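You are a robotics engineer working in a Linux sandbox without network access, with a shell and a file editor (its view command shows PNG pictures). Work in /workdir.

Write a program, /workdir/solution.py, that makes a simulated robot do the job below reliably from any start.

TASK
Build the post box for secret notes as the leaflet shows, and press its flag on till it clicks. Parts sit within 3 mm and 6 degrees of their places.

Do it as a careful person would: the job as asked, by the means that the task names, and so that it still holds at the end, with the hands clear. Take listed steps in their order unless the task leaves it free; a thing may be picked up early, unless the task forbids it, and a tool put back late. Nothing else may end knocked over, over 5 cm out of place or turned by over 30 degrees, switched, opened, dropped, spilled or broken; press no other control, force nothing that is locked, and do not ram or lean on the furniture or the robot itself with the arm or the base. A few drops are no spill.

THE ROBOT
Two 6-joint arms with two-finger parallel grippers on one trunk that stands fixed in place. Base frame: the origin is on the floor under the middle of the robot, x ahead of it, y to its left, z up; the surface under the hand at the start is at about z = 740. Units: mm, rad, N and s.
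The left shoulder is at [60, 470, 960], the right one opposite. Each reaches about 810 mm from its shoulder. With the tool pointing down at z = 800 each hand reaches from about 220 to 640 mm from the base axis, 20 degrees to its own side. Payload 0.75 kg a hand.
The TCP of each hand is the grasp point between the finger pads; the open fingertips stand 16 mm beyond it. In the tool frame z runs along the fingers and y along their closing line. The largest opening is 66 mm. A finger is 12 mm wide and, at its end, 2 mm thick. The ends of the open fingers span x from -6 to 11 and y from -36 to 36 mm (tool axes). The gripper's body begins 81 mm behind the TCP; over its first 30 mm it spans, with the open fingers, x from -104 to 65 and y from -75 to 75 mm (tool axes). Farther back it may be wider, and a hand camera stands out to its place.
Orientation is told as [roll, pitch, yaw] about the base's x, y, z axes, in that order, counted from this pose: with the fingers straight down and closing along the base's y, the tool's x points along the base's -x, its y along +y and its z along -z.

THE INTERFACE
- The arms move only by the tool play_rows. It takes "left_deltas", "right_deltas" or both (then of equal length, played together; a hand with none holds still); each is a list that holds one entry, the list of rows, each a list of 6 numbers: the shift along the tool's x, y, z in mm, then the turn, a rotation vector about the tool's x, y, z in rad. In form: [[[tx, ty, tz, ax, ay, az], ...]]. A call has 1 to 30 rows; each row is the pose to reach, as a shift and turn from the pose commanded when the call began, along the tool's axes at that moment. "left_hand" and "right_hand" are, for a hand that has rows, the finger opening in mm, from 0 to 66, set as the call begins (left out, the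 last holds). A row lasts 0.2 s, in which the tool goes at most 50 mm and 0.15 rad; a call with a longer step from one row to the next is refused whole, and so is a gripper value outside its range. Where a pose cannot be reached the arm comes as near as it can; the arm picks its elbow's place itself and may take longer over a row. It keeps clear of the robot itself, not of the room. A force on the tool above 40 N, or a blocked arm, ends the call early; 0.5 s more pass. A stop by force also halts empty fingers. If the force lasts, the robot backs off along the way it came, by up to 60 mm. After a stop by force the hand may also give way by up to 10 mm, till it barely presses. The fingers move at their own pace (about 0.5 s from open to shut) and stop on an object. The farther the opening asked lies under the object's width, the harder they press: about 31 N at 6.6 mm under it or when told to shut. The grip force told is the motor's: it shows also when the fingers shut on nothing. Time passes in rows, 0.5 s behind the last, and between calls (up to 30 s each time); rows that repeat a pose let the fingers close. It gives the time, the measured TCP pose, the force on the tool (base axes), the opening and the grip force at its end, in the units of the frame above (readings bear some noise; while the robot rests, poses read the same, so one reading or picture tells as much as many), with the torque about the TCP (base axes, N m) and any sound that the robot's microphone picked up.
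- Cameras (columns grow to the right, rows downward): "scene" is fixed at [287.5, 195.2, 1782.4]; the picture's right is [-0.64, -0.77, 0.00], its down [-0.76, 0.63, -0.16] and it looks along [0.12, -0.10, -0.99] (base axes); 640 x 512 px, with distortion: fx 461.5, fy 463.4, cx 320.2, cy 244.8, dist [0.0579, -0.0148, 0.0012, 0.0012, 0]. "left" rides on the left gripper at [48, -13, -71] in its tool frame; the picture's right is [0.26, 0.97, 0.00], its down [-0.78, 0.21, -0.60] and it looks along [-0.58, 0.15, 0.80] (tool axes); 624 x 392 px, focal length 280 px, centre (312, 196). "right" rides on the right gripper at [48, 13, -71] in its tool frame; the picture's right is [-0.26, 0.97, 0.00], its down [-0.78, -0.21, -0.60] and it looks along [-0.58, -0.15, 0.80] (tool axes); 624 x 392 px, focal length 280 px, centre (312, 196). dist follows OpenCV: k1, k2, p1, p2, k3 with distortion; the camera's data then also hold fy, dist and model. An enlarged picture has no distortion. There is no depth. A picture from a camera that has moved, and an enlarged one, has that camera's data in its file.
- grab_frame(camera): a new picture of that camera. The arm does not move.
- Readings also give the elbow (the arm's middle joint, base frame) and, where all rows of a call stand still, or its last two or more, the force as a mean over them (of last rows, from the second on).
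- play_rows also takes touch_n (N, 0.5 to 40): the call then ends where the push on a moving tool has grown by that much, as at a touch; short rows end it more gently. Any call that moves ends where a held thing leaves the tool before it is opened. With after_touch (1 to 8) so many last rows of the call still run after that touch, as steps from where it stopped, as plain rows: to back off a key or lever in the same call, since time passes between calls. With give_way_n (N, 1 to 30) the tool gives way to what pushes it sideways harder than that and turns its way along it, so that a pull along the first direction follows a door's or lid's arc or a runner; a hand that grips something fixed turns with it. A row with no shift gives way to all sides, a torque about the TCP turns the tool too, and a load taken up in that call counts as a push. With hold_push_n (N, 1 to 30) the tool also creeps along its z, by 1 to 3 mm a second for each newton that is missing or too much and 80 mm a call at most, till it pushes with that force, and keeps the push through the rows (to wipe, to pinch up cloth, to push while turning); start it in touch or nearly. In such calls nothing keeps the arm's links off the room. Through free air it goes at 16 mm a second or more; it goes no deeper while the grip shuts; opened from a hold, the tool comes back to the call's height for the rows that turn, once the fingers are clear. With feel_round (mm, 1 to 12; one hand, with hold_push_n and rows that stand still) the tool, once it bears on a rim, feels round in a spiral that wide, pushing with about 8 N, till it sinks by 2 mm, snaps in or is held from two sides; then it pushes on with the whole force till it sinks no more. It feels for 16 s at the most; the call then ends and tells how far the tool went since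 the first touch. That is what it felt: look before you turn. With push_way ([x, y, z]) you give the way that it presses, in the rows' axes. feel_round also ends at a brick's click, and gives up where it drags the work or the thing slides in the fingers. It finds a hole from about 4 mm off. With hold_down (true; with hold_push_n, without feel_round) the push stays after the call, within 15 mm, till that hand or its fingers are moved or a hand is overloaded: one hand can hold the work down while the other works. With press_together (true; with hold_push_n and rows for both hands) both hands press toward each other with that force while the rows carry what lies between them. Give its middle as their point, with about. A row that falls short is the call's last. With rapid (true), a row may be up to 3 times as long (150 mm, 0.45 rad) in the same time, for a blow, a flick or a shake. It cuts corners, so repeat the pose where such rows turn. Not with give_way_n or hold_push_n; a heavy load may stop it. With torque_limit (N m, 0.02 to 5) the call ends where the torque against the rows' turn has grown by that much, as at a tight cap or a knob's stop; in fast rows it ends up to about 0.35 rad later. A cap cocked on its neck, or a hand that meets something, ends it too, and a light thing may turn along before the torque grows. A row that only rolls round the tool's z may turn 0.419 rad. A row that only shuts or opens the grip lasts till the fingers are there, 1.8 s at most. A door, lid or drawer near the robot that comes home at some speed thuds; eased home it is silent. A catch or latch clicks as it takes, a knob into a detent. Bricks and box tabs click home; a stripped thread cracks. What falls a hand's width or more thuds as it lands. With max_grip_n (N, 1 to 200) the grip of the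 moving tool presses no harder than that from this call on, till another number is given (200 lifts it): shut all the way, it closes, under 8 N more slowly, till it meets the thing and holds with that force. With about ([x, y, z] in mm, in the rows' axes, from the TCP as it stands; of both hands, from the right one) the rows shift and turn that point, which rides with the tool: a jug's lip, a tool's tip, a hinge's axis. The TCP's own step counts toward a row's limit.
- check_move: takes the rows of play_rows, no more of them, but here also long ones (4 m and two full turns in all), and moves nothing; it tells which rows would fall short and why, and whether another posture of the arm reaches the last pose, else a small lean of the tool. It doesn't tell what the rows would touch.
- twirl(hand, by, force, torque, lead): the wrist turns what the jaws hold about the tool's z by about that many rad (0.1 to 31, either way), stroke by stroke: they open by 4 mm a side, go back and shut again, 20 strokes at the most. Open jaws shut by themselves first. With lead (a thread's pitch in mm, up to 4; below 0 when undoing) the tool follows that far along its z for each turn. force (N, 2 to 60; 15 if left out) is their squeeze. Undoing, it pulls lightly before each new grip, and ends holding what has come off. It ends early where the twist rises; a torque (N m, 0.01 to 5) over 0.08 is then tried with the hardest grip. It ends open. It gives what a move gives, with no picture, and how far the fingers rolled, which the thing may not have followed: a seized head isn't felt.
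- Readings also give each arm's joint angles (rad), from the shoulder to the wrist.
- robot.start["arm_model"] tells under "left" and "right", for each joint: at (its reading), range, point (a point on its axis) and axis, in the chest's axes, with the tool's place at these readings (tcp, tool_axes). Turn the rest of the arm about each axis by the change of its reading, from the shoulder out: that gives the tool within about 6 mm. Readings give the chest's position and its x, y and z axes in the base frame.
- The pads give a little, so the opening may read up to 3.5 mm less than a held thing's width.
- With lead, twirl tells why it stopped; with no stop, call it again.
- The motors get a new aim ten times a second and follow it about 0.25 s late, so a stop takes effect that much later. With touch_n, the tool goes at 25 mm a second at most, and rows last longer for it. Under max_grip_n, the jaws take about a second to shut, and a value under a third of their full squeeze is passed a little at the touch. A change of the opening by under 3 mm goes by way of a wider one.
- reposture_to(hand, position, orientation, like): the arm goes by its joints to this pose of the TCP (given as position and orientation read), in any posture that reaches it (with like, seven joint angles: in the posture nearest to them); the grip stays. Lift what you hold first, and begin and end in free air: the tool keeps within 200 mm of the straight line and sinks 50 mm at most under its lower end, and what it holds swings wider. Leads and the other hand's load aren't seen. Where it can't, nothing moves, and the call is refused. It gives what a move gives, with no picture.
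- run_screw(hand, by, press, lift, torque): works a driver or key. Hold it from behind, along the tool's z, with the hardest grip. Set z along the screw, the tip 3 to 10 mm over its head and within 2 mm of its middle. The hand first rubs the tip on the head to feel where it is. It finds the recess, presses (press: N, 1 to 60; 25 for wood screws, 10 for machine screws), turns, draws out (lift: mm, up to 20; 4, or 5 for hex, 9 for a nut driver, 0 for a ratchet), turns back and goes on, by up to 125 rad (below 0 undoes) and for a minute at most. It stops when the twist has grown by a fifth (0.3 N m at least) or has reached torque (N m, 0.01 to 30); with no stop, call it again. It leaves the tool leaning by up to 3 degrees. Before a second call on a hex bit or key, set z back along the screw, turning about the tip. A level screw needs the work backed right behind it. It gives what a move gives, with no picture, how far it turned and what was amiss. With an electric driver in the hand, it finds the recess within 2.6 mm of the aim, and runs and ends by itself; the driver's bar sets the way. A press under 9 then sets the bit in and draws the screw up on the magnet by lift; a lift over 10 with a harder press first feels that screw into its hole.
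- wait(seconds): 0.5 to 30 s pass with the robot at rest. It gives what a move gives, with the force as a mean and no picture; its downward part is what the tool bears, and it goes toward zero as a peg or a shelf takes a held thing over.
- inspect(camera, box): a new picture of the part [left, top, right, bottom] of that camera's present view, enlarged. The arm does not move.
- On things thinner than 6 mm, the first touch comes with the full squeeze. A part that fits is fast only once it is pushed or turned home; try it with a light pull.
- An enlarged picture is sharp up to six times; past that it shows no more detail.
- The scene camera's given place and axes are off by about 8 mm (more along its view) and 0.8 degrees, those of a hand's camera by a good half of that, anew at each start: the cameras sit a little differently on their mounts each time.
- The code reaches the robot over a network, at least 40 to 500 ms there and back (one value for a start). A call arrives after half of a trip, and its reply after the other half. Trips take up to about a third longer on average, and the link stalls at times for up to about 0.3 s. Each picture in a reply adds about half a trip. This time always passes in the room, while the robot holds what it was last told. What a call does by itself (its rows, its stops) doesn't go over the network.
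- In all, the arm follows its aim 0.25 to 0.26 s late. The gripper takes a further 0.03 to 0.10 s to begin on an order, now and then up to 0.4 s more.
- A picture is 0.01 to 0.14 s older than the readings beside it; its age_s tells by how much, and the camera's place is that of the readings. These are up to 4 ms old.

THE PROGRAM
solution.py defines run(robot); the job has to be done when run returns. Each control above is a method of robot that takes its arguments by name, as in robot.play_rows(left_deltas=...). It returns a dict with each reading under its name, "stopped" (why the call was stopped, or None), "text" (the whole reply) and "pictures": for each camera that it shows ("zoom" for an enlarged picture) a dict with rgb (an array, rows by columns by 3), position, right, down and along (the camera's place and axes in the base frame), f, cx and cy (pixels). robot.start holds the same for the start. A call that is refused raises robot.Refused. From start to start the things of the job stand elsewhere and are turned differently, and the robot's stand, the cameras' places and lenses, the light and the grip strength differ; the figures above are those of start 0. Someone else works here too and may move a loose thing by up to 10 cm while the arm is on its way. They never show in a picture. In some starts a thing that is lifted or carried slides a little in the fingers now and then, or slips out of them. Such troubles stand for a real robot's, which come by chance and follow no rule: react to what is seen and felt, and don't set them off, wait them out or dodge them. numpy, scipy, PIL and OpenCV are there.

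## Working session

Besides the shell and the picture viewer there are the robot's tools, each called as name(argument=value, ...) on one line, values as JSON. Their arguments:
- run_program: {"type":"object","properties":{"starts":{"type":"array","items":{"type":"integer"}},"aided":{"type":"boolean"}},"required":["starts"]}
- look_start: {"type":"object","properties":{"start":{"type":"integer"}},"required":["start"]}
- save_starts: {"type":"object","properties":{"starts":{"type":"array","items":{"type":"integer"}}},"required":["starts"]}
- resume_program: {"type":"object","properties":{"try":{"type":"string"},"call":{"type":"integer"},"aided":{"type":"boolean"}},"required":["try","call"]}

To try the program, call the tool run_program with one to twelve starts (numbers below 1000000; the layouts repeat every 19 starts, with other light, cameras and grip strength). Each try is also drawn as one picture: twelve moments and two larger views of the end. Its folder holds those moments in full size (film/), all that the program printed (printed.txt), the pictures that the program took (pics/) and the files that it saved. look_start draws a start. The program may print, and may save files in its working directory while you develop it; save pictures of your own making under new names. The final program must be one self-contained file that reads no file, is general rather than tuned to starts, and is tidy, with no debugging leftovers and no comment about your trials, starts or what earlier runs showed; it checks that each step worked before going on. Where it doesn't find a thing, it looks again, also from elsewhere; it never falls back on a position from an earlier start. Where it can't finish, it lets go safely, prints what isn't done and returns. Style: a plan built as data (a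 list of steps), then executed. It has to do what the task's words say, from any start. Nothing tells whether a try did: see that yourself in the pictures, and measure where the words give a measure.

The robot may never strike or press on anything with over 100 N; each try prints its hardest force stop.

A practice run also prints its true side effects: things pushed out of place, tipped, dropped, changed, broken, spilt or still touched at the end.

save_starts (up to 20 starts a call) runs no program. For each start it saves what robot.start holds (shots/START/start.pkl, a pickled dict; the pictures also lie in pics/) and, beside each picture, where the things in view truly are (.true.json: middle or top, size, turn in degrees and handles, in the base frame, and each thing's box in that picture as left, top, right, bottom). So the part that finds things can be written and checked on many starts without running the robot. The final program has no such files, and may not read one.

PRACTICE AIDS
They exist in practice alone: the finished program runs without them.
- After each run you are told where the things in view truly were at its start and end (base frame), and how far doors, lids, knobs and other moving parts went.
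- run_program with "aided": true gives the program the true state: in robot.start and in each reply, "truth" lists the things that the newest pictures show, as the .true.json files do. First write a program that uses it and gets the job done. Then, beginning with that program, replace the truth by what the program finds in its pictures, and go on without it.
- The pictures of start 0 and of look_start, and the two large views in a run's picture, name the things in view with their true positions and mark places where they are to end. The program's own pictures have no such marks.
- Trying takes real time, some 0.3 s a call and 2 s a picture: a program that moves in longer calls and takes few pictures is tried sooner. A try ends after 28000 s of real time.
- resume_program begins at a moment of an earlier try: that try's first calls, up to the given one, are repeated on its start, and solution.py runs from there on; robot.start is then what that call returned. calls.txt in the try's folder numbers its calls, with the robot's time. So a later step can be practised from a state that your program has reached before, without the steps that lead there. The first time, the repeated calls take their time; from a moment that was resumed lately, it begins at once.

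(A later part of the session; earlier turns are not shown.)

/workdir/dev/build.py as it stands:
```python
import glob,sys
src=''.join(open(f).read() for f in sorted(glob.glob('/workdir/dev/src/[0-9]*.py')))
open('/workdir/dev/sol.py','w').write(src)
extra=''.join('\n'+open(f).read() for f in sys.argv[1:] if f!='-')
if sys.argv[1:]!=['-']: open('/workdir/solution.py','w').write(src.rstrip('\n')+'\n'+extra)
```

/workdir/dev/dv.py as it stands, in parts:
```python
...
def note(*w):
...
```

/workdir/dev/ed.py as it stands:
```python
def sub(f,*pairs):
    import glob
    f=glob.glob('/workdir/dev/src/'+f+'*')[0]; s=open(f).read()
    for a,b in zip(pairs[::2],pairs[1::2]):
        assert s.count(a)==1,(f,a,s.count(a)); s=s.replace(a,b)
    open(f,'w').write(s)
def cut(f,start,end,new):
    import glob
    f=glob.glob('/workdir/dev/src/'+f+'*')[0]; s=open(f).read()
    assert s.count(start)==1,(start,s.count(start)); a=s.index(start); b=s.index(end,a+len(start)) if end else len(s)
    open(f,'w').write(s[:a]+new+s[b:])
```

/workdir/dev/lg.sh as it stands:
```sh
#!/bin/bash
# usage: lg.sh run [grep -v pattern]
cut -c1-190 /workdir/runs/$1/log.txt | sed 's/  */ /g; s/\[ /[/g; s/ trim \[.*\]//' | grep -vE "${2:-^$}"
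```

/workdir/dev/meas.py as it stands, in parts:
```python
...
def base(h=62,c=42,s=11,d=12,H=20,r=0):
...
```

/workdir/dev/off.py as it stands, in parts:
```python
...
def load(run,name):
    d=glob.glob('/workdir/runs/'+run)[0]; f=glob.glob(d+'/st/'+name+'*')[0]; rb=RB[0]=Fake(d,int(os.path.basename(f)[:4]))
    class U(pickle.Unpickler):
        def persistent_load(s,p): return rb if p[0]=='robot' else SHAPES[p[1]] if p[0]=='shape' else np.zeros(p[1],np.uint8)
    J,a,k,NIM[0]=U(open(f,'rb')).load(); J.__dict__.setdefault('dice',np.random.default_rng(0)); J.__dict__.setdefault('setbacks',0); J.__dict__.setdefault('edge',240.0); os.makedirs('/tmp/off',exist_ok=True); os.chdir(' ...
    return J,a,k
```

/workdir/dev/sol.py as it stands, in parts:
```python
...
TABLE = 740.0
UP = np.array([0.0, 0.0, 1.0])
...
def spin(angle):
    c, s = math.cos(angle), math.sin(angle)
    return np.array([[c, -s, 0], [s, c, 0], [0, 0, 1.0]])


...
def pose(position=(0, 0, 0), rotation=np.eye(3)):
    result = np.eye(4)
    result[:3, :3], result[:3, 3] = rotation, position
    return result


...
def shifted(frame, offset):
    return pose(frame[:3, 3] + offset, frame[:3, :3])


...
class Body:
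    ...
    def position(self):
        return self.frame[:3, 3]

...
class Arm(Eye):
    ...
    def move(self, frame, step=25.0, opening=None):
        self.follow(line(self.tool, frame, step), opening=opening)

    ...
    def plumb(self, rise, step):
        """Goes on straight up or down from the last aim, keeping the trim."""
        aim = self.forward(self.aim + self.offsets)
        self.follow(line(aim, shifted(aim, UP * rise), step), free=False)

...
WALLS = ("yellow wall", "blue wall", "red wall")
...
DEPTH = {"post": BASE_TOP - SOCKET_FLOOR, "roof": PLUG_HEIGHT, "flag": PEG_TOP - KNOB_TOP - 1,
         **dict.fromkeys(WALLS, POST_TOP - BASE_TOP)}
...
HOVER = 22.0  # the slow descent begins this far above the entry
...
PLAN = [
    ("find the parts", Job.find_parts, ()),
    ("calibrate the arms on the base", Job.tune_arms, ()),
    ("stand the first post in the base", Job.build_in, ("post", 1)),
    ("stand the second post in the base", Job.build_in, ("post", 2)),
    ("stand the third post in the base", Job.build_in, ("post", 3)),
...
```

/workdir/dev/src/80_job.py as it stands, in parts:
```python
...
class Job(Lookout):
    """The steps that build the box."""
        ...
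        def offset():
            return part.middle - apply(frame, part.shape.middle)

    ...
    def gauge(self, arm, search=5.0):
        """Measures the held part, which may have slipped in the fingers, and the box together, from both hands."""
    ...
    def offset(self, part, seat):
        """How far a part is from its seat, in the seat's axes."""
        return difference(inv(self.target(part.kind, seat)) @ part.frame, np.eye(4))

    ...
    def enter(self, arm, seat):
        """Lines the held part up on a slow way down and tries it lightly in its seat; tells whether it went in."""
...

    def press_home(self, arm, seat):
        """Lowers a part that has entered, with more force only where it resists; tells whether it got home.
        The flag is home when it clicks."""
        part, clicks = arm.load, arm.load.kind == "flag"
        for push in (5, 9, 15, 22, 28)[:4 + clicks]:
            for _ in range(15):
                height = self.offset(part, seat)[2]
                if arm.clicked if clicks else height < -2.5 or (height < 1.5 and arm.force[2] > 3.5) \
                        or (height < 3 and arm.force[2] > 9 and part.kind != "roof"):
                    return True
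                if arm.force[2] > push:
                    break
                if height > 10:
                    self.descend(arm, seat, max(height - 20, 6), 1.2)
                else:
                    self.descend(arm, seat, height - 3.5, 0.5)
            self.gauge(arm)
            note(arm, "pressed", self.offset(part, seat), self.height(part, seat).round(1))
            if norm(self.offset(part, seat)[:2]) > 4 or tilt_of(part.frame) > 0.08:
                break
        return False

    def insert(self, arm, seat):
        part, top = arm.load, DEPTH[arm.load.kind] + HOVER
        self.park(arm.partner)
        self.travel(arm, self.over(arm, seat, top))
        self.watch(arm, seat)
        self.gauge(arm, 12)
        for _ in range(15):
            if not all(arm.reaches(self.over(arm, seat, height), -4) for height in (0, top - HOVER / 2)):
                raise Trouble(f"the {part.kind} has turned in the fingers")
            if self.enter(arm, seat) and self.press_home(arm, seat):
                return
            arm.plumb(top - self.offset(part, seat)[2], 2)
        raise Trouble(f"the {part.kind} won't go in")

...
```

View /workdir/dev/a.png

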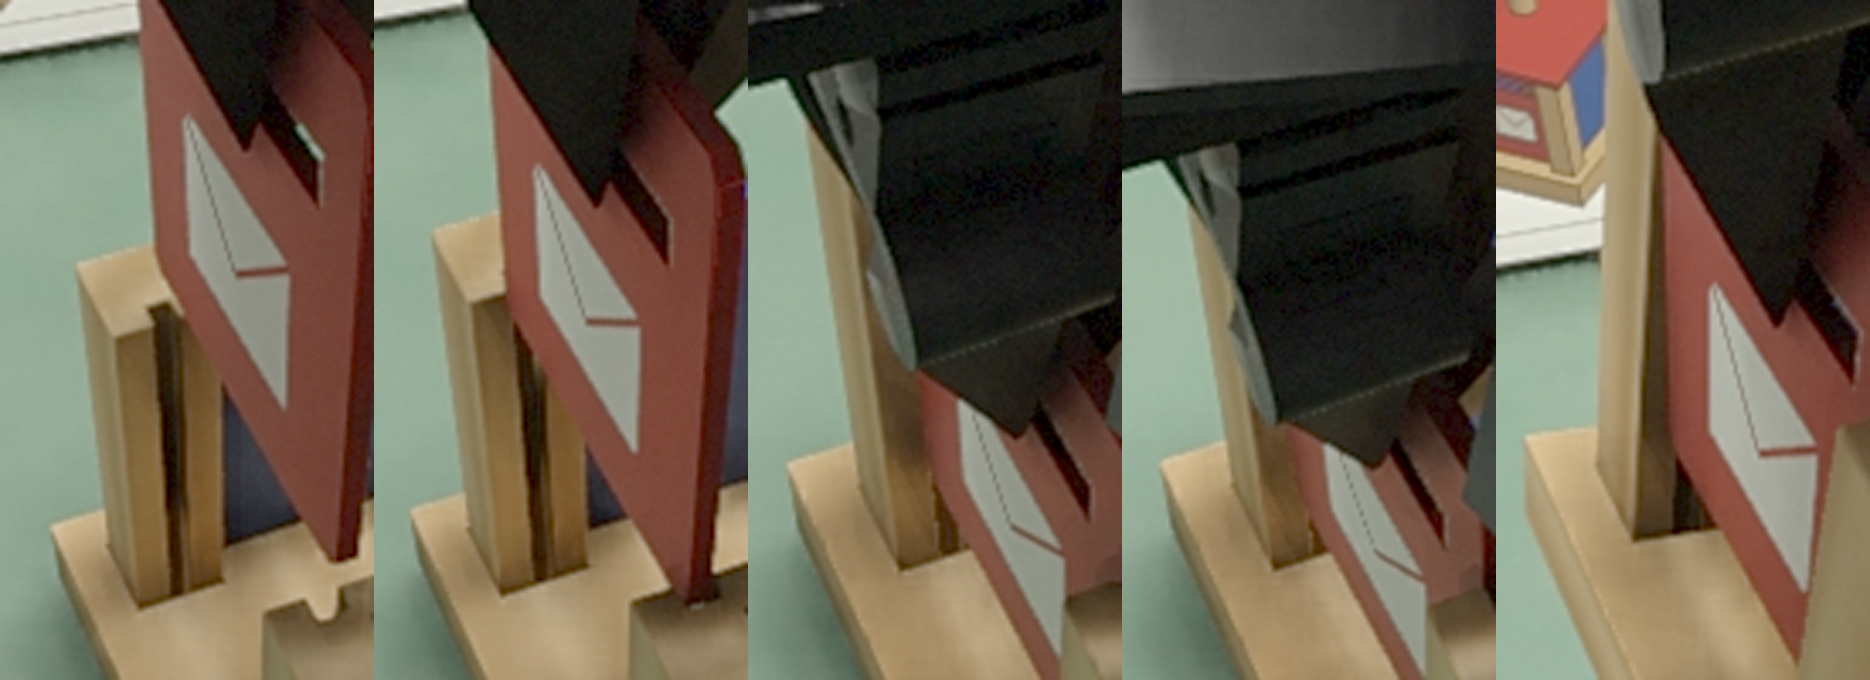

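```bash
cd /workdir/dev; python - <<'E'
from ed import *
sub('80','''    def press_home(self, arm, seat):
''','''    def sway(self, arm, seat):
        """Sways a wall across its grooves, so that an edge that rides on a groove's lip drops in.
        Near the top it goes on down meanwhile."""
        for aside in (4, -6, 1):
            height = self.offset(arm.load, seat)[2]
            drop, width = (5, 1.0) if height > 50 else (0, 1.5)
            self.descend(arm, seat @ pose((aside * width, 0, 0)), height - drop, 0.6)

    def press_home(self, arm, seat):
''',
'''        for push in (5, 9, 15, 22, 28)[:4 + clicks]:
            for _ in range(15):
''','''        for push in (5, 9, 15, 22, 28)[:4 + clicks]:
            if part.kind in WALLS and self.offset(part, seat)[2] > 8:
                self.sway(arm, seat)
            for _ in range(15):
''',
'''    def insert(self, arm, seat):
        part, top = arm.load, DEPTH[arm.load.kind] + HOVER
''','''    def withdraw(self, arm, seat):
        """Draws the part back up over its seat, unless the box comes along; tells whether it came free."""
        part, depth = arm.load, DEPTH[arm.load.kind]
        if self.offset(part, seat)[2] < depth - 6:
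            arm.plumb(14, 1)
            self.gauge(arm, 12)
            lifted = self.base.position[2] - TABLE
            note(arm, "lifted", self.offset(part, seat), lifted)
            if lifted > 4:
                arm.plumb(-lifted - 2, 1)
                self.gauge(arm, 12)
                return False
        arm.plumb(depth + HOVER - self.offset(part, seat)[2], 2)
        return True

    def insert(self, arm, seat):
        part, top, free = arm.load, DEPTH[arm.load.kind] + HOVER, True
''',
'''            if self.enter(arm, seat) and self.press_home(arm, seat):
                return
            arm.plumb(top - self.offset(part, seat)[2], 2)
''','''            if (not free or self.enter(arm, seat)) and self.press_home(arm, seat):
                return
            free = self.withdraw(arm, seat)
''')
E
cat > lip.py <<'E'
# development harness: lets walls enter off-centre; the blue and red ones also go on down without the first sway
_enter,_sway,_desc,_ins=Job.enter,Job.sway,Job.descend,Job.insert; BIAS=[0,False]
def insert(J,arm,seat):
    if arm.load.kind in WALLS: BIAS[:]=[(-1)**len(J.box)*1.6,arm.load.kind!='yellow wall']
    _ins(J,arm,seat); BIAS[:]=[0,False]
def descend(J,arm,seat,height,step=0.35):
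    _desc(J,arm,seat@pose((BIAS[0]*0.5,0,0),spin(BIAS[0]*0.02)) if BIAS[0] else seat,height,step)
def sway(J,arm,seat):
    if BIAS[1]: BIAS[1]=False; print('no sway'); return
    BIAS[0]=0; print('SWAY'); _sway(J,arm,seat); note(arm,'swayed',J.offset(arm.load,seat))
Job.insert,Job.descend,Job.sway=insert,descend,sway
del PLAN[10:-1]
E
cd ..; python dev/build.py dev/dbg.py dev/dv.py dev/lip.py
```

```text
(no output)
```

run_program(starts=[161,163,164,165])

```text
start 161: the program ran to its end; ended at 1059 s after 438 calls; force stops 0; side effects: none; picture: runs/042_start161/film.png
truly, at the start (base frame, mm): post box base middle [348.0, -10.0, 750.0], turned 180.0 degrees; grooved post middle [302.0, 152.0, 785.0], turned -96.0 degrees; grooved post middle [267.0, 200.0, 785.0], turned 17.0 degrees; grooved post middle [489.0, 133.0, 785.0], turned -82.0 degrees; grooved post middle [343.0, 204.0, 785.0], turned -158.0 degrees; slotted wall middle [328.0, -155.0, 783.0], turned -90.0 degrees; plywood wall middle [404.0, -155.0, 783.0], turned -90.0 degrees; plywood wall middle [366.0, -155.0, 783.0], turned -90.0 degrees; plywood wall middle [442.0, -155.0, 783.0], turned -90.0 degrees; post box roof middle [477.0, 317.0, 765.0], turned -168.0 degrees; flag middle [507.0, 15.0, 769.0], turned -121.0 degrees; note bundle middle [395.0, -395.0, 748.0], turned -6.0 degrees; stick-on wax seal middle [412.0, 455.0, 787.0], turned -90.0 degrees; leaflet middle [704.0, -14.0, 873.0], turned -98.0 degrees
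truly, at the end (base frame, mm): post box base middle [349.0, -8.0, 750.0], turned -180.0 degrees; grooved post middle [391.0, -49.0, 791.0], turned 90.0 degrees; grooved post middle [306.0, 34.0, 791.0], turned -90.0 degrees; grooved post middle [307.0, -50.0, 791.0], turned 0.0 degrees; grooved post middle [391.0, 34.0, 791.0], turned -180.0 degrees; slotted wall middle [391.0, -8.0, 797.0], turned 90.0 degrees; plywood wall middle [307.0, -7.0, 797.0], turned 91.0 degrees; plywood wall middle [348.0, 34.0, 797.0], turned 0.0 degrees; plywood wall middle [349.0, -50.0, 797.0], turned 0.0 degrees; post box roof middle [477.0, 317.0, 765.0], turned -168.0 degrees; flag middle [370.0, 206.0, 769.0], turned -30.0 degrees; stick-on wax seal middle [412.0, 455.0, 787.0], turned -90.0 degrees; creased sheet right corner middle [342.0, 563.0, 751.0], turned to -16.0 degrees (shut -180.0, open 0.0); pink mailer left inner wall middle [363.0, -504.0, 741.0], turned to 0.0 degrees (shut 90.0, open 0.0); pink mailer left wall top middle [363.0, -535.0, 741.0], turned to 0.0 degrees (shut 90.0, open 0.0); pink mailer left front ear middle [280.0, -572.0, 741.0], turned to -0.0 degrees (shut 90.0, open 0.0)
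truly, parts that move: creased sheet right corner turns from -180 (shut) to 0 (open) degrees: -16 at the start, -16 to -16 on the way, -16 at the end; creased sheet front flap turns from 180 (shut) to 0 (open) degrees: 17.9 at the start, 17.9 to 17.9 on the way, 17.9 at the end; pink mailer left inner wall turns from 90 (shut) to 0 (open) degrees: 0 at the start, 0 to 0 on the way, 0 at the end; pink mailer left wall top turns from 90 (shut) to 0 (open) degrees: 0 at the start, 0 to 0 on the way, 0 at the end; pink mailer left front ear turns from 90 (shut) to 0 (open) degrees: -0 at the start, -0 to -0 on the way, -0 at the end; pink mailer left outer wall turns from 90 (shut) to 0 (open) degrees: -0 at the start, -0 to -0 on the way, -0 at the end; pink mailer left back ear turns from 90 (shut) to 0 (open) degrees: 0 at the start, 0 to 0 on the way, 0 at the end

start 163: the program ran to its end; ended at 1419 s after 534 calls; force stops 0; side effects: none; picture: runs/042_start163/film.png
truly, at the start (base frame, mm): post box base middle [344.0, -35.0, 750.0], turned -2.0 degrees; grooved post middle [378.0, 74.0, 785.0], turned -107.0 degrees; grooved post middle [323.0, 142.0, 785.0], turned -20.0 degrees; grooved post middle [436.0, -39.0, 785.0], turned -94.0 degrees; grooved post middle [336.0, 93.0, 785.0], turned -148.0 degrees; slotted wall middle [378.0, -255.0, 783.0], turned -90.0 degrees; plywood wall middle [454.0, -255.0, 783.0], turned -90.0 degrees; plywood wall middle [416.0, -255.0, 783.0], turned -90.0 degrees; plywood wall middle [492.0, -255.0, 783.0], turned -90.0 degrees; post box roof middle [542.0, 74.0, 765.0], turned 94.0 degrees; flag middle [308.0, -229.0, 769.0], turned 112.0 degrees; note bundle middle [445.0, -495.0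, 748.0], turned -6.0 degrees; stick-on wax seal middle [462.0, 355.0, 787.0], turned -90.0 degrees; seal holder middle [493.0, 355.0, 762.0], turned -90.0 degrees
truly, at the end (base frame, mm): post box base middle [346.0, -35.0, 750.0], turned -6.0 degrees; grooved post middle [392.0, 2.0, 791.0], turned 174.0 degrees; grooved post middle [308.0, 11.0, 791.0], turned -96.0 degrees; grooved post middle [383.0, -81.0, 791.0], turned 84.0 degrees; grooved post middle [300.0, -73.0, 791.0], turned -5.0 degrees; slotted wall middle [342.0, -77.0, 797.0], turned -6.0 degrees; plywood wall middle [349.0, 6.0, 797.0], turned -5.0 degrees; plywood wall middle [388.0, -39.0, 797.0], turned 84.0 degrees; plywood wall middle [304.0, -31.0, 797.0], turned 84.0 degrees; post box roof middle [542.0, 74.0, 765.0], turned 94.0 degrees; flag middle [308.0, -229.0, 769.0], turned 112.0 degrees; creased sheet right corner middle [392.0, 463.0, 751.0], turned to -16.0 degrees (shut -180.0, open 0.0); stick-on wax seal middle [462.0, 355.0, 787.0], turned -90.0 degrees; creased sheet front flap middle [409.0, 580.0, 750.0], turned to 17.9 degrees (shut 180.0, open 0.0); note bundle middle [445.0, -495.0, 748.0], turned -6.0 degrees; pink mailer left inner wall middle [413.0, -604.0, 741.0], turned to 0.0 degrees (shut 90.0, open 0.0)
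truly, parts that move: creased sheet right corner turns from -180 (shut) to 0 (open) degrees: -16 at the start, -16 to -16 on the way, -16 at the end; creased sheet front flap turns from 180 (shut) to 0 (open) degrees: 17.9 at the start, 17.9 to 17.9 on the way, 17.9 at the end; pink mailer left inner wall turns from 90 (shut) to 0 (open) degrees: 0 at the start, 0 to 0 on the way, 0 at the end; pink mailer left wall top turns from 90 (shut) to 0 (open) degrees: 0 at the start, 0 to 0 on the way, 0 at the end; pink mailer left front ear turns from 90 (shut) to 0 (open) degrees: -0 at the start, -0 to -0 on the way, -0 at the end; pink mailer left outer wall turns from 90 (shut) to 0 (open) degrees: -0 at the start, -0 to -0 on the way, -0 at the end

start 164: the program ran to its end; ended at 1036 s after 399 calls; force stops 0; side effects: none; picture: runs/042_start164/film.png
truly, at the start (base frame, mm): post box base middle [369.0, -94.0, 750.0], turned -124.0 degrees; grooved post middle [334.0, 29.0, 785.0], turned -100.0 degrees; grooved post middle [350.0, 160.0, 785.0], turned -5.0 degrees; grooved post middle [405.0, 60.0, 785.0], turned -85.0 degrees; grooved post middle [337.0, 110.0, 785.0], turned -174.0 degrees; slotted wall middle [378.0, -255.0, 783.0], turned -90.0 degrees; plywood wall middle [454.0, -255.0, 783.0], turned -90.0 degrees; plywood wall middle [416.0, -255.0, 783.0], turned -90.0 degrees; plywood wall middle [492.0, -255.0, 783.0], turned -90.0 degrees; post box roof middle [617.0, 146.0, 765.0], turned -81.0 degrees; flag middle [526.0, 39.0, 769.0], turned -19.0 degrees; note bundle middle [445.0, -495.0, 748.0], turned -6.0 degrees
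truly, at the end (base frame, mm): post box base middle [343.0, -5.0, 750.0], turned -157.0 degrees; grooved post middle [398.0, -28.0, 791.0], turned 113.0 degrees; grooved post middle [288.0, 17.0, 791.0], turned -67.0 degrees; grooved post middle [366.0, 50.0, 791.0], turned -157.0 degrees; grooved post middle [321.0, -60.0, 791.0], turned 23.0 degrees; slotted wall middle [360.0, -44.0, 797.0], turned 23.0 degrees; plywood wall middle [328.0, 34.0, 797.0], turned 23.0 degrees; plywood wall middle [382.0, 11.0, 797.0], turned 113.0 degrees; plywood wall middle [305.0, -21.0, 797.0], turned 113.0 degrees; post box roof middle [617.0, 146.0, 765.0], turned -81.0 degrees; flag middle [526.0, 39.0, 769.0], turned -19.0 degrees; creased sheet right corner middle [392.0, 463.0, 751.0], turned to -16.0 degrees (shut -180.0, open 0.0); stick-on wax seal middle [462.0, 355.0, 787.0], turned -90.0 degrees; note bundle middle [445.0, -495.0, 748.0], turned -6.0 degrees; creased sheet front flap middle [409.0, 580.0, 750.0], turned to 17.9 degrees (shut 180.0, open 0.0); pink mailer left inner wall middle [413.0, -604.0, 741.0], turned to 0.0 degrees (shut 90.0, open 0.0)
truly, parts that move: creased sheet right corner turns from -180 (shut) to 0 (open) degrees: -16 at the start, -16 to -16 on the way, -16 at the end; creased sheet front flap turns from 180 (shut) to 0 (open) degrees: 17.9 at the start, 17.9 to 17.9 on the way, 17.9 at the end; pink mailer left inner wall turns from 90 (shut) to 0 (open) degrees: 0 at the start, 0 to 0 on the way, 0 at the end; pink mailer left wall top turns from 90 (shut) to 0 (open) degrees: 0 at the start, 0 to 0 on the way, 0 at the end; pink mailer left front ear turns from 90 (shut) to 0 (open) degrees: -0 at the start, -0 to -0 on the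 way, -0 at the end; pink mailer left outer wall turns from 90 (shut) to 0 (open) degrees: -0 at the start, -0 to -0 on the way, -0 at the end

start 165: the program ran to its end; ended at 1241 s after 462 calls; force stops 0; side effects: none; picture: runs/042_start165/film.png
truly, at the start (base frame, mm): post box base middle [493.0, -125.0, 750.0], turned 91.0 degrees; grooved post middle [326.0, 72.0, 785.0], turned -72.0 degrees; grooved post middle [290.0, 9.0, 785.0], turned -21.0 degrees; grooved post middle [562.0, 30.0, 785.0], turned -119.0 degrees; grooved post middle [438.0, 155.0, 785.0], turned -162.0 degrees; slotted wall middle [378.0, -255.0, 783.0], turned -90.0 degrees; plywood wall middle [454.0, -255.0, 783.0], turned -90.0 degrees; plywood wall middle [416.0, -255.0, 783.0], turned -90.0 degrees; plywood wall middle [492.0, -255.0, 783.0], turned -90.0 degrees; post box roof middle [550.0, 133.0, 765.0], turned 86.0 degrees; flag middle [568.0, -289.0, 769.0], turned 145.0 degrees; note bundle middle [445.0, -495.0, 748.0], turned -6.0 degrees; leaflet middle [741.0, -119.0, 873.0], turned -91.0 degrees; pink mailer left inner wall middle [413.0, -604.0, 741.0], turned to 0.0 degrees (shut 90.0, open 0.0)
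truly, at the end (base frame, mm): post box base middle [329.0, -92.0, 750.0], turned 93.0 degrees; grooved post middle [290.0, -137.0, 791.0], turned 3.0 degrees; grooved post middle [369.0, -48.0, 791.0], turned -177.0 degrees; grooved post middle [285.0, -52.0, 791.0], turned -87.0 degrees; grooved post middle [374.0, -132.0, 791.0], turned 93.0 degrees; slotted wall middle [332.0, -134.0, 797.0], turned 4.0 degrees; plywood wall middle [328.0, -50.0, 797.0], turned 4.0 degrees; plywood wall middle [371.0, -89.0, 797.0], turned 93.0 degrees; plywood wall middle [288.0, -94.0, 797.0], turned -87.0 degrees; post box roof middle [550.0, 133.0, 765.0], turned 86.0 degrees; flag middle [568.0, -289.0, 769.0], turned 145.0 degrees; creased sheet right corner middle [392.0, 463.0, 751.0], turned to -16.0 degrees (shut -180.0, open 0.0); stick-on wax seal middle [462.0, 355.0, 787.0], turned -90.0 degrees; note bundle middle [445.0, -495.0, 748.0], turned -6.0 degrees; creased sheet front flap middle [409.0, 580.0, 750.0], turned to 17.9 degrees (shut 180.0, open 0.0); pink mailer left inner wall middle [413.0, -604.0, 741.0], turned to 0.0 degrees (shut 90.0, open 0.0)
truly, parts that move: pink mailer left inner wall turns from 90 (shut) to 0 (open) degrees: 0 at the start, 0 to 0 on the way, 0 at the end; creased sheet right corner turns from -180 (shut) to 0 (open) degrees: -16 at the start, -16 to -16 on the way, -16 at the end; creased sheet front flap turns from 180 (shut) to 0 (open) degrees: 17.9 at the start, 17.9 to 17.9 on the way, 17.9 at the end; pink mailer left wall top turns from 90 (shut) to 0 (open) degrees: 0 at the start, 0 to 0 on the way, 0 at the end; pink mailer left front ear turns from 90 (shut) to 0 (open) degrees: -0 at the start, -0 to -0 on the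 way, -0 at the end; pink mailer left outer wall turns from 90 (shut) to 0 (open) degrees: -0 at the start, -0 to -0 on the way, -0 at the end
```

```bash
cd /workdir; for s in 161 163 164 165; do echo == $s; dev/lg.sh 042_start$s | sed -n '/build .* yellow/,$p' | grep -E "build|tried|pressed|swayed|no sway|lifted|examine|^[a-zA-Z]|call" | grep -v SWAY | sed 's/np.float64//g; s/ w [0-9.]*//' | cut -c1-110; done
```

```text
== 161
 274 614 build right yellow wall 0.03 [410.41 -149.15 746. ] [42. -0. 20.] [0. 0. 61.] 10.0
 305 699 r tried [-0.19 -0.3 71.54 -0.27 -0.02 -0.7 ] F [-0.1 1.1 0.9] 71.7
 308 709 r swayed [-2.26 0.52 56.99 -0.07 0.5 -0.08] F [0.8 1.4 2.1]
 317 728 v053 examine 0.91 0.89 0.9 [-0.16 0. 0.18] [-0.14 -0.01 -0.18]
 317 728 build right blue wall 0.99 [374.2 -153.25 745.95] [-0. -42. 20.] [0. 0. 61.] 19.0
 345 810 r tried [0.27 0.16 72.69 0.44 0.5 0.43] F [-0.8 -1.8 0.3] 73.0
no sway
 355 836 v058 examine 0.87 0.79 0.8 [-0.1 -0.07 -1.5 ] [0.11 -0.24 -0.31]
 355 836 build right blue wall 0.02 [450.67 -153.28 746.41] [0. 42. 20.] [0. 0. 61.] 10.0
 384 914 r tried [-0.23 0.47 70.52 0.79 -0.21 -0.95] F [0.7 0.5 1.3] 71.0
no sway
 393 937 v063 examine 0.93 0.87 0.87 [0.4 -0.12 -0.39] [0.19 -0.67 -0.42]
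 393 937 build right red wall 0.37 [337.08 -152.57 745.7 ] [-42. 0. 20.] [0. 0. 61.] 19.0
 426 1023 r tried [0.02 -0.97 71.98 0.14 -0.04 0.36] F [0.3 0.3 1.8] 72.1
no sway
 436 1048 v068 examine 0.88 0.85 0.87 [0.24 0.53 0.3 ] [-0.42 0.02 0.24]
The post box is built.
real time 1011 cpu 198
== 163
 275 704 build right yellow wall 0.48 [458.87 -257.58 746. ] [42. -0. 20.] [0. 0. 61.] 19.0
 305 786 r tried [-0.57 -0.12 70.39 0.13 -0.16 -0.25] F [0.5 -0.4 1.4] 70.5
 308 798 r swayed [-0.72 -0.02 54.93 0.22 0.02 -0.25] F [0.7 -1. -0.2]
 318 821 v072 examine 0.92 0.83 0.85 [0.33 -0.35 0.35] [0.69 -0.2 -0.31]
 318 821 build right blue wall 0.1 [420.08 -257.98 745.47] [-0. -42. 20.] [0. 0. 61.] 10.0
 348 919 r tried [1.56 1.97 69.85 0.74 -0.68 2.49] F [0.9 0.3 1.2] 70.3
no sway
 358 948 v077 examine 0.92 0.85 0.87 [0.33 -0.99 0.01] [-0.08 0.07 0.01]
 358 948 build right blue wall 0.02 [496.59 -257.27 745.33] [0. 42. 20.] [0. 0. 61.] 10.0
 387 1034 r tried [-0.21 0.71 71.67 0.37 -0.09 -0.65] F [-0.3 -0.5 0.7] 71.9
no sway
 397 1062 v082 examine 0.91 0.9 0.89 [0.35 -0.25 0.09] [-0.17 -0.46 -0.46]
 397 1062 build right red wall 0.02 [381.89 -257.14 745.33] [-42. 0. 20.] [0. 0. 61.] 10.0
 425 1142 r tried [1.47 -1.19 74.5 -2.3 -0.27 1.92] F [-0.3 -0.2 6.1] 75.8
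 439 1174 r tried [1.09 -2.21 73.75 -2.41 -1. 1.49] F [0.4 0.7 6.7] 75.2
 453 1208 r tried [0.26 -0.67 74.75 -1.49 0.66 2.18] F [-1.6 -1.1 4.7] 75.6
 468 1244 r tried [1.27 -0.98 74.34 -2.32 -0.44 1.24] F [-1.3 -1.5 5.3] 75.7
 482 1277 r tried [1.09 1.04 72.71 -0.13 0.23 1.37] F [-1.5 0.8 3.1] 72.8
no sway
 487 1293 r pressed [0.49 1.28 16.03 0. 0.31 2.03] F [-2.5 -2.3 9.6] 16.0
 490 1300 r swayed [-1.48 0.14 12.81 -0.4 0.82 0.23] F [-3.7 -3.8 8.3]
 493 1302 r pressed [0.3 3.2 10.32 4.3 0.4 0.32] F [-2.8 -3.6 13.4] 12.8
 496 1310 r swayed [-0.97 1.22 6.38 3.74 0.78 -0.01] F [-3.6 -3.5 12.4]
 499 1312 r pressed [0.01 6.32 5.82 8.27 -0.28 0.05] F [-5.7 -4.5 15.3] 10.6
 502 1320 r lifted [-0.21 6.58 5.52 9.06 -0.11 1.07] F [-1.4 -0.2 -4. ] 2.7722081685186595
 call 508 play_rows heard: thud
 519 1369 r tried [0.3 0.22 71.88 -1.61 0.81 0.2 ] F [0.6 0.9 1.3] 72.8
 522 1381 r swayed [-0.33 -0.45 56.48 -1.82 0.95 0.03] F [0.4 0.7 1.3]
 531 1403 v101 examine 0.90 0.86 0.84 [0.13 -0.59 -1.38] [0.93 -0.5 -0.55]
The post box is built.
real time 1367 cpu 270
== 164
 234 573 build right yellow wall 0.39 [453.93 -257.78 746. ] [42. -0. 20.] [0. 0. 61.] 19.0
 264 650 r tried [-0.26 -0.83 72.82 -0.09 -0.56 -0.9 ] F [1.1 0.4 1.2] 72.9
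 267 661 r swayed [-1.05 0.02 56.5 0.53 0.3 -0.06] F [-0.6 0.4 0.8]
 276 681 v049 examine 0.90 0.88 0.89 [-0.12 -0.02 0.27] [-0.3 -0.18 -0.15]
 276 681 build right blue wall 0.68 [416.99 -255.19 745.36] [-0. -42. 20.] [0. 0. 61.] 19.0
 306 775 r tried [0.39 0.06 71.32 -0.13 -0.49 0.14] F [-0.2 -0.5 0.4] 71.4
no sway
 316 802 v054 examine 0.89 0.86 0.85 [0.34 0.01 0.22] [-0.23 -0.11 -0.15]
 316 802 build right blue wall 0.02 [493.33 -255.37 746.16] [0. 42. 20.] [0. 0. 61.] 10.0
 345 889 r tried [-0.2 -0.72 70.26 0.25 0.51 -0.49] F [0.7 0.2 1.8] 70.4
no sway
 355 916 v059 examine 0.88 0.84 0.7 [1.47 -6.8 0.37] [0.1 -3.03 -0.02]
 355 916 build right red wall 0.02 [378.43 -253.91 745.11] [-42. 0. 20.] [0. 0. 61.] 10.0
 386 995 r tried [-0.08 -0.46 72.5 -0.33 0.56 0.66] F [1.2 -0.4 1.2] 72.7
no sway
 396 1021 v064 examine 0.91 0.82 0.84 [-0.29 -1.63 -0.42] [0.53 0.03 -0.25]
The post box is built.
real time 981 cpu 197
== 165
 268 701 build right yellow wall 0.02 [451.08 -256.47 746. ] [42. -0. 20.] [0. 0. 61.] 10.0
 296 778 r tried [-0.46 -0.16 73.25 -0.05 -0.01 -0.72] F [-1.1 -0.1 0.3] 73.3
 299 790 r swayed [-0.25 0.12 58.06 0.11 0.28 0.02] F [-0.9 -1. 1.3]
 308 811 v051 examine 0.91 0.79 0.79 [-0.06 0.15 -0.36] [-0.23 0.05 -0.53]
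 308 811 build right blue wall 0.02 [412.03 -257.38 745.78] [-0. -42. 20.] [0. 0. 61.] 10.0
 341 918 r tried [-0.17 -2.53 69.55 0.18 -0.07 0.43] F [1.2 0.7 1.4] 69.7
no sway
 351 945 v056 examine 0.91 0.88 0.89 [0.08 0.67 -0.13] [0.13 -0.2 0.6 ]
 351 945 build right blue wall 0.02 [488.44 -257.37 745.67] [0. 42. 20.] [0. 0. 61.] 10.0
 377 1018 r tried [-1.26 -0.84 74.21 -3.53 0.35 -2.02] F [0.5 3.6 8. ] 76.2
 392 1052 r tried [-0.99 0.08 75.15 -1.5 -0.02 -2.18] F [0. 1. 7.1] 76.0
 406 1084 r tried [-1.24 0.73 70.85 -0.23 0.23 -2.25] F [-0.1 0.6 0.9] 71.0
no sway
 411 1100 r pressed [-0.89 -0.07 14.15 -1.14 -0.46 -1.77] F [-1.6 -2. 8.2] 14.8
 414 1107 r swayed [-1.85 -3.29 4.34 -1.57 -0.11 -0.26] F [-0.3 -2. 1.2]
 421 1119 v066 examine 0.90 0.87 0.85 [0.27 -0.27 -0.53] [0.08 -0.06 0.18]
 421 1119 build right red wall 0.02 [374.23 -257.16 746.14] [-42. 0. 20.] [0. 0. 61.] 10.0
 449 1197 r tried [-0.25 0.29 70.98 0.4 -0.01 0.75] F [1. 0.1 1.3] 71.2
no sway
 459 1225 v071 examine 0.92 0.7 0.75 [-0.2 -0.55 -0.24] [0.37 0.08 0.4 ]
The post box is built.
real time 1148 cpu 236
```

```bash
cd /workdir; for s in 161 163 164 165; do echo == $s; grep -A3 SWAY runs/042_start$s/log.txt | sed 's/  */ /g; s/\[ /[/g; s/ w [0-9.]*//' | grep sink | cut -c1-120; done; sed -n '/^ 499 .*pressed/,/^ 512/p' runs/042_start163/log.txt | sed 's/  */ /g; s/np.float64//g' | cut -c1-170
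```

```text
== 161
 306 704 r sink [-1.68 -0.96 67.3 -0.5 -0.62 -0.29] F [0.1 0.2 0.8] trim [4. 0. 24.]
 307 706 r sink [3. 0.31 61.54 -0.27 0.69 -0.05] F [-0.9 -0.7 0.6] trim [-19. -7. 26.]
 308 709 r sink [-3.26 0.51 56.99 -0.07 0.5 -0.08] F [0.8 1.4 2.1] trim [-8. -3. 23.]
== 163
 306 793 r sink [-2.04 -0.68 65.77 0.11 -0.56 0.05] F [0.7 0.1 1.7] trim [7. -3. 33.]
 307 795 r sink [4.45 0.28 59.15 0.17 0.07 -0.23] F [-0.3 -0.8 1.2] trim [2. 11. 27.]
 308 798 r sink [-1.72 -0.04 54.93 0.22 0.02 -0.25] F [0.7 -1. -0.2] trim [3. 7. 26.]
 488 1298 r sink [-5.51 0.63 13.66 -0.11 0.29 0.88] F [-4. -5.2 10.6] trim [8. -20. -13.]
 489 1299 r sink [8.18 0.51 13.27 -0.28 0.64 0.21] F [-2.2 -1.6 7. ] trim [-10. -6. 6.]
 490 1300 r sink [-2.98 0.12 12.81 -0.4 0.82 0.23] F [-3.7 -3.8 8.3] trim [-7. -10. 7.]
 494 1307 r sink [-6.34 1.89 7.82 4.29 0.42 0.2 ] F [-5.3 -6.7 13.3] trim [-4. -25. 13.]
 495 1308 r sink [7.92 1.88 7.04 4.01 0.72 -0.24] F [-5.2 -4.9 13.3] trim [-24. -13. 24.]
 496 1310 r sink [-2.47 1.19 6.38 3.74 0.78 -0.01] F [-3.6 -3.5 12.4] trim [-24. -19. 22.]
 520 1376 r sink [-2.32 -0.16 65.69 -1.82 0.28 -0.11] F [0.2 0.3 1.4] trim [29. 16. 18.]
 521 1379 r sink [4.62 -0.86 61.75 -1.94 0.97 -0.09] F [0.1 1.1 0.7] trim [21. 30. 16.]
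 522 1381 r sink [-1.33 -0.45 56.48 -1.82 0.95 0.03] F [0.4 0.7 1.3] trim [26. 26. 14.]
== 164
 265 656 r sink [-4.77 -0.68 65.71 0.15 -0.25 -0.87] F [0. -1.5 0.8] trim [2. -8. 23.]
 266 658 r sink [4.14 -0.46 62.1 0.25 0.4 0.21] F [-0.1 0. 0.9] trim [-6. -0. 10.]
 267 661 r sink [-2.05 0.02 56.5 0.53 0.3 -0.06] F [-0.6 0.4 0.8] trim [1. -4. 12.]
== 165
 297 785 r sink [-0.77 -0.98 67.21 -0.17 -0.58 -0.5 ] F [-0.4 -0.5 1.5] trim [5. -12. 22.]
 298 788 r sink [4.99 0.03 63.45 -0.03 0.31 -0.2 ] F [0.8 0.6 1.1] trim [-5. 4. 16.]
 299 790 r sink [-1.25 0.1 58.06 0.11 0.28 0.02] F [-0.9 -1. 1.3] trim [-2. 1. 13.]
 412 1104 r sink [-5.94 -0.24 11.47 -1.25 -0.85 -0.98] F [-1.7 1. 10.2] trim [-16. -0. 16.]
 413 1106 r sink [7.14 -3.87 6.06 -1.63 -0.13 -0.24] F [0.6 0. 1.1] trim [8. 8. -9.]
 414 1107 r sink [-3.35 -3.28 4.34 -1.57 -0.11 -0.26] F [-0.3 -2. 1.2] trim [6. -1. -10.]
 499 1312 r pressed [ 0.01 6.32 5.82 8.27 -0.28 0.05] F [-5.7 -4.5 15.3] w 3.2 trim [-26. -21. 23.] 10.6
 502 1320 v098 gauge part [0.56, 0.59] box [0.55, 0.57] ([0.74, 0.65, 0.65, 0.57, 0.54], 30, (1.1)) base [351.36 -36.73 742.77] 87.27
 502 1320 r lifted [-0.21 6.58 5.52 9.06 -0.11 1.07] F [-1.4 -0.2 -4. ] w 3.0 trim [-26. -21. 23.] 2.7722081685186595
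 call 508 play_rows heard: thud
 509 1349 r sink [ 0.26 -1.08 85.41 -0.34 -0.16 -0.03] F [1.3 0.5 2.5] w 3.0 trim [ 2. 3. -2.]
 510 1350 r sink [ 0.05 -0.97 84.39 -0.29 -0.11 -0.14] F [ 0. -0.1 0.9] w 3.0 trim [ 4. 4. -4.]
 512 1350 v099 gauge part [0.48, 0.85] box [0.75, 0.89] ([0.75, 0.72, 0.73, 0.73, 0.73], 5.0, (1.0)) base [351.24 -37.13 740.12] 84.49
```

```bash
cd /workdir/dev; python - <<'E'
from ed import *
sub('80','''        for aside in (4, -6, 1):''','''        for aside in (5, -7.5, 1.5):''',
'''            drop, width = (5, 1.0) if height > 50 else (0, 1.5)''','''            drop, width = (5, 1.0) if height > 50 else (0, 1.3)''',
'''            arm.plumb(14, 1)
            self.gauge(arm, 12)
''','''            arm.move(shifted(arm.tool, UP * 12), 1)
            self.gauge(arm, 12)
''')
E
cd ..; python dev/build.py dev/dbg.py dev/dv.py
```

```text
(no output)
```

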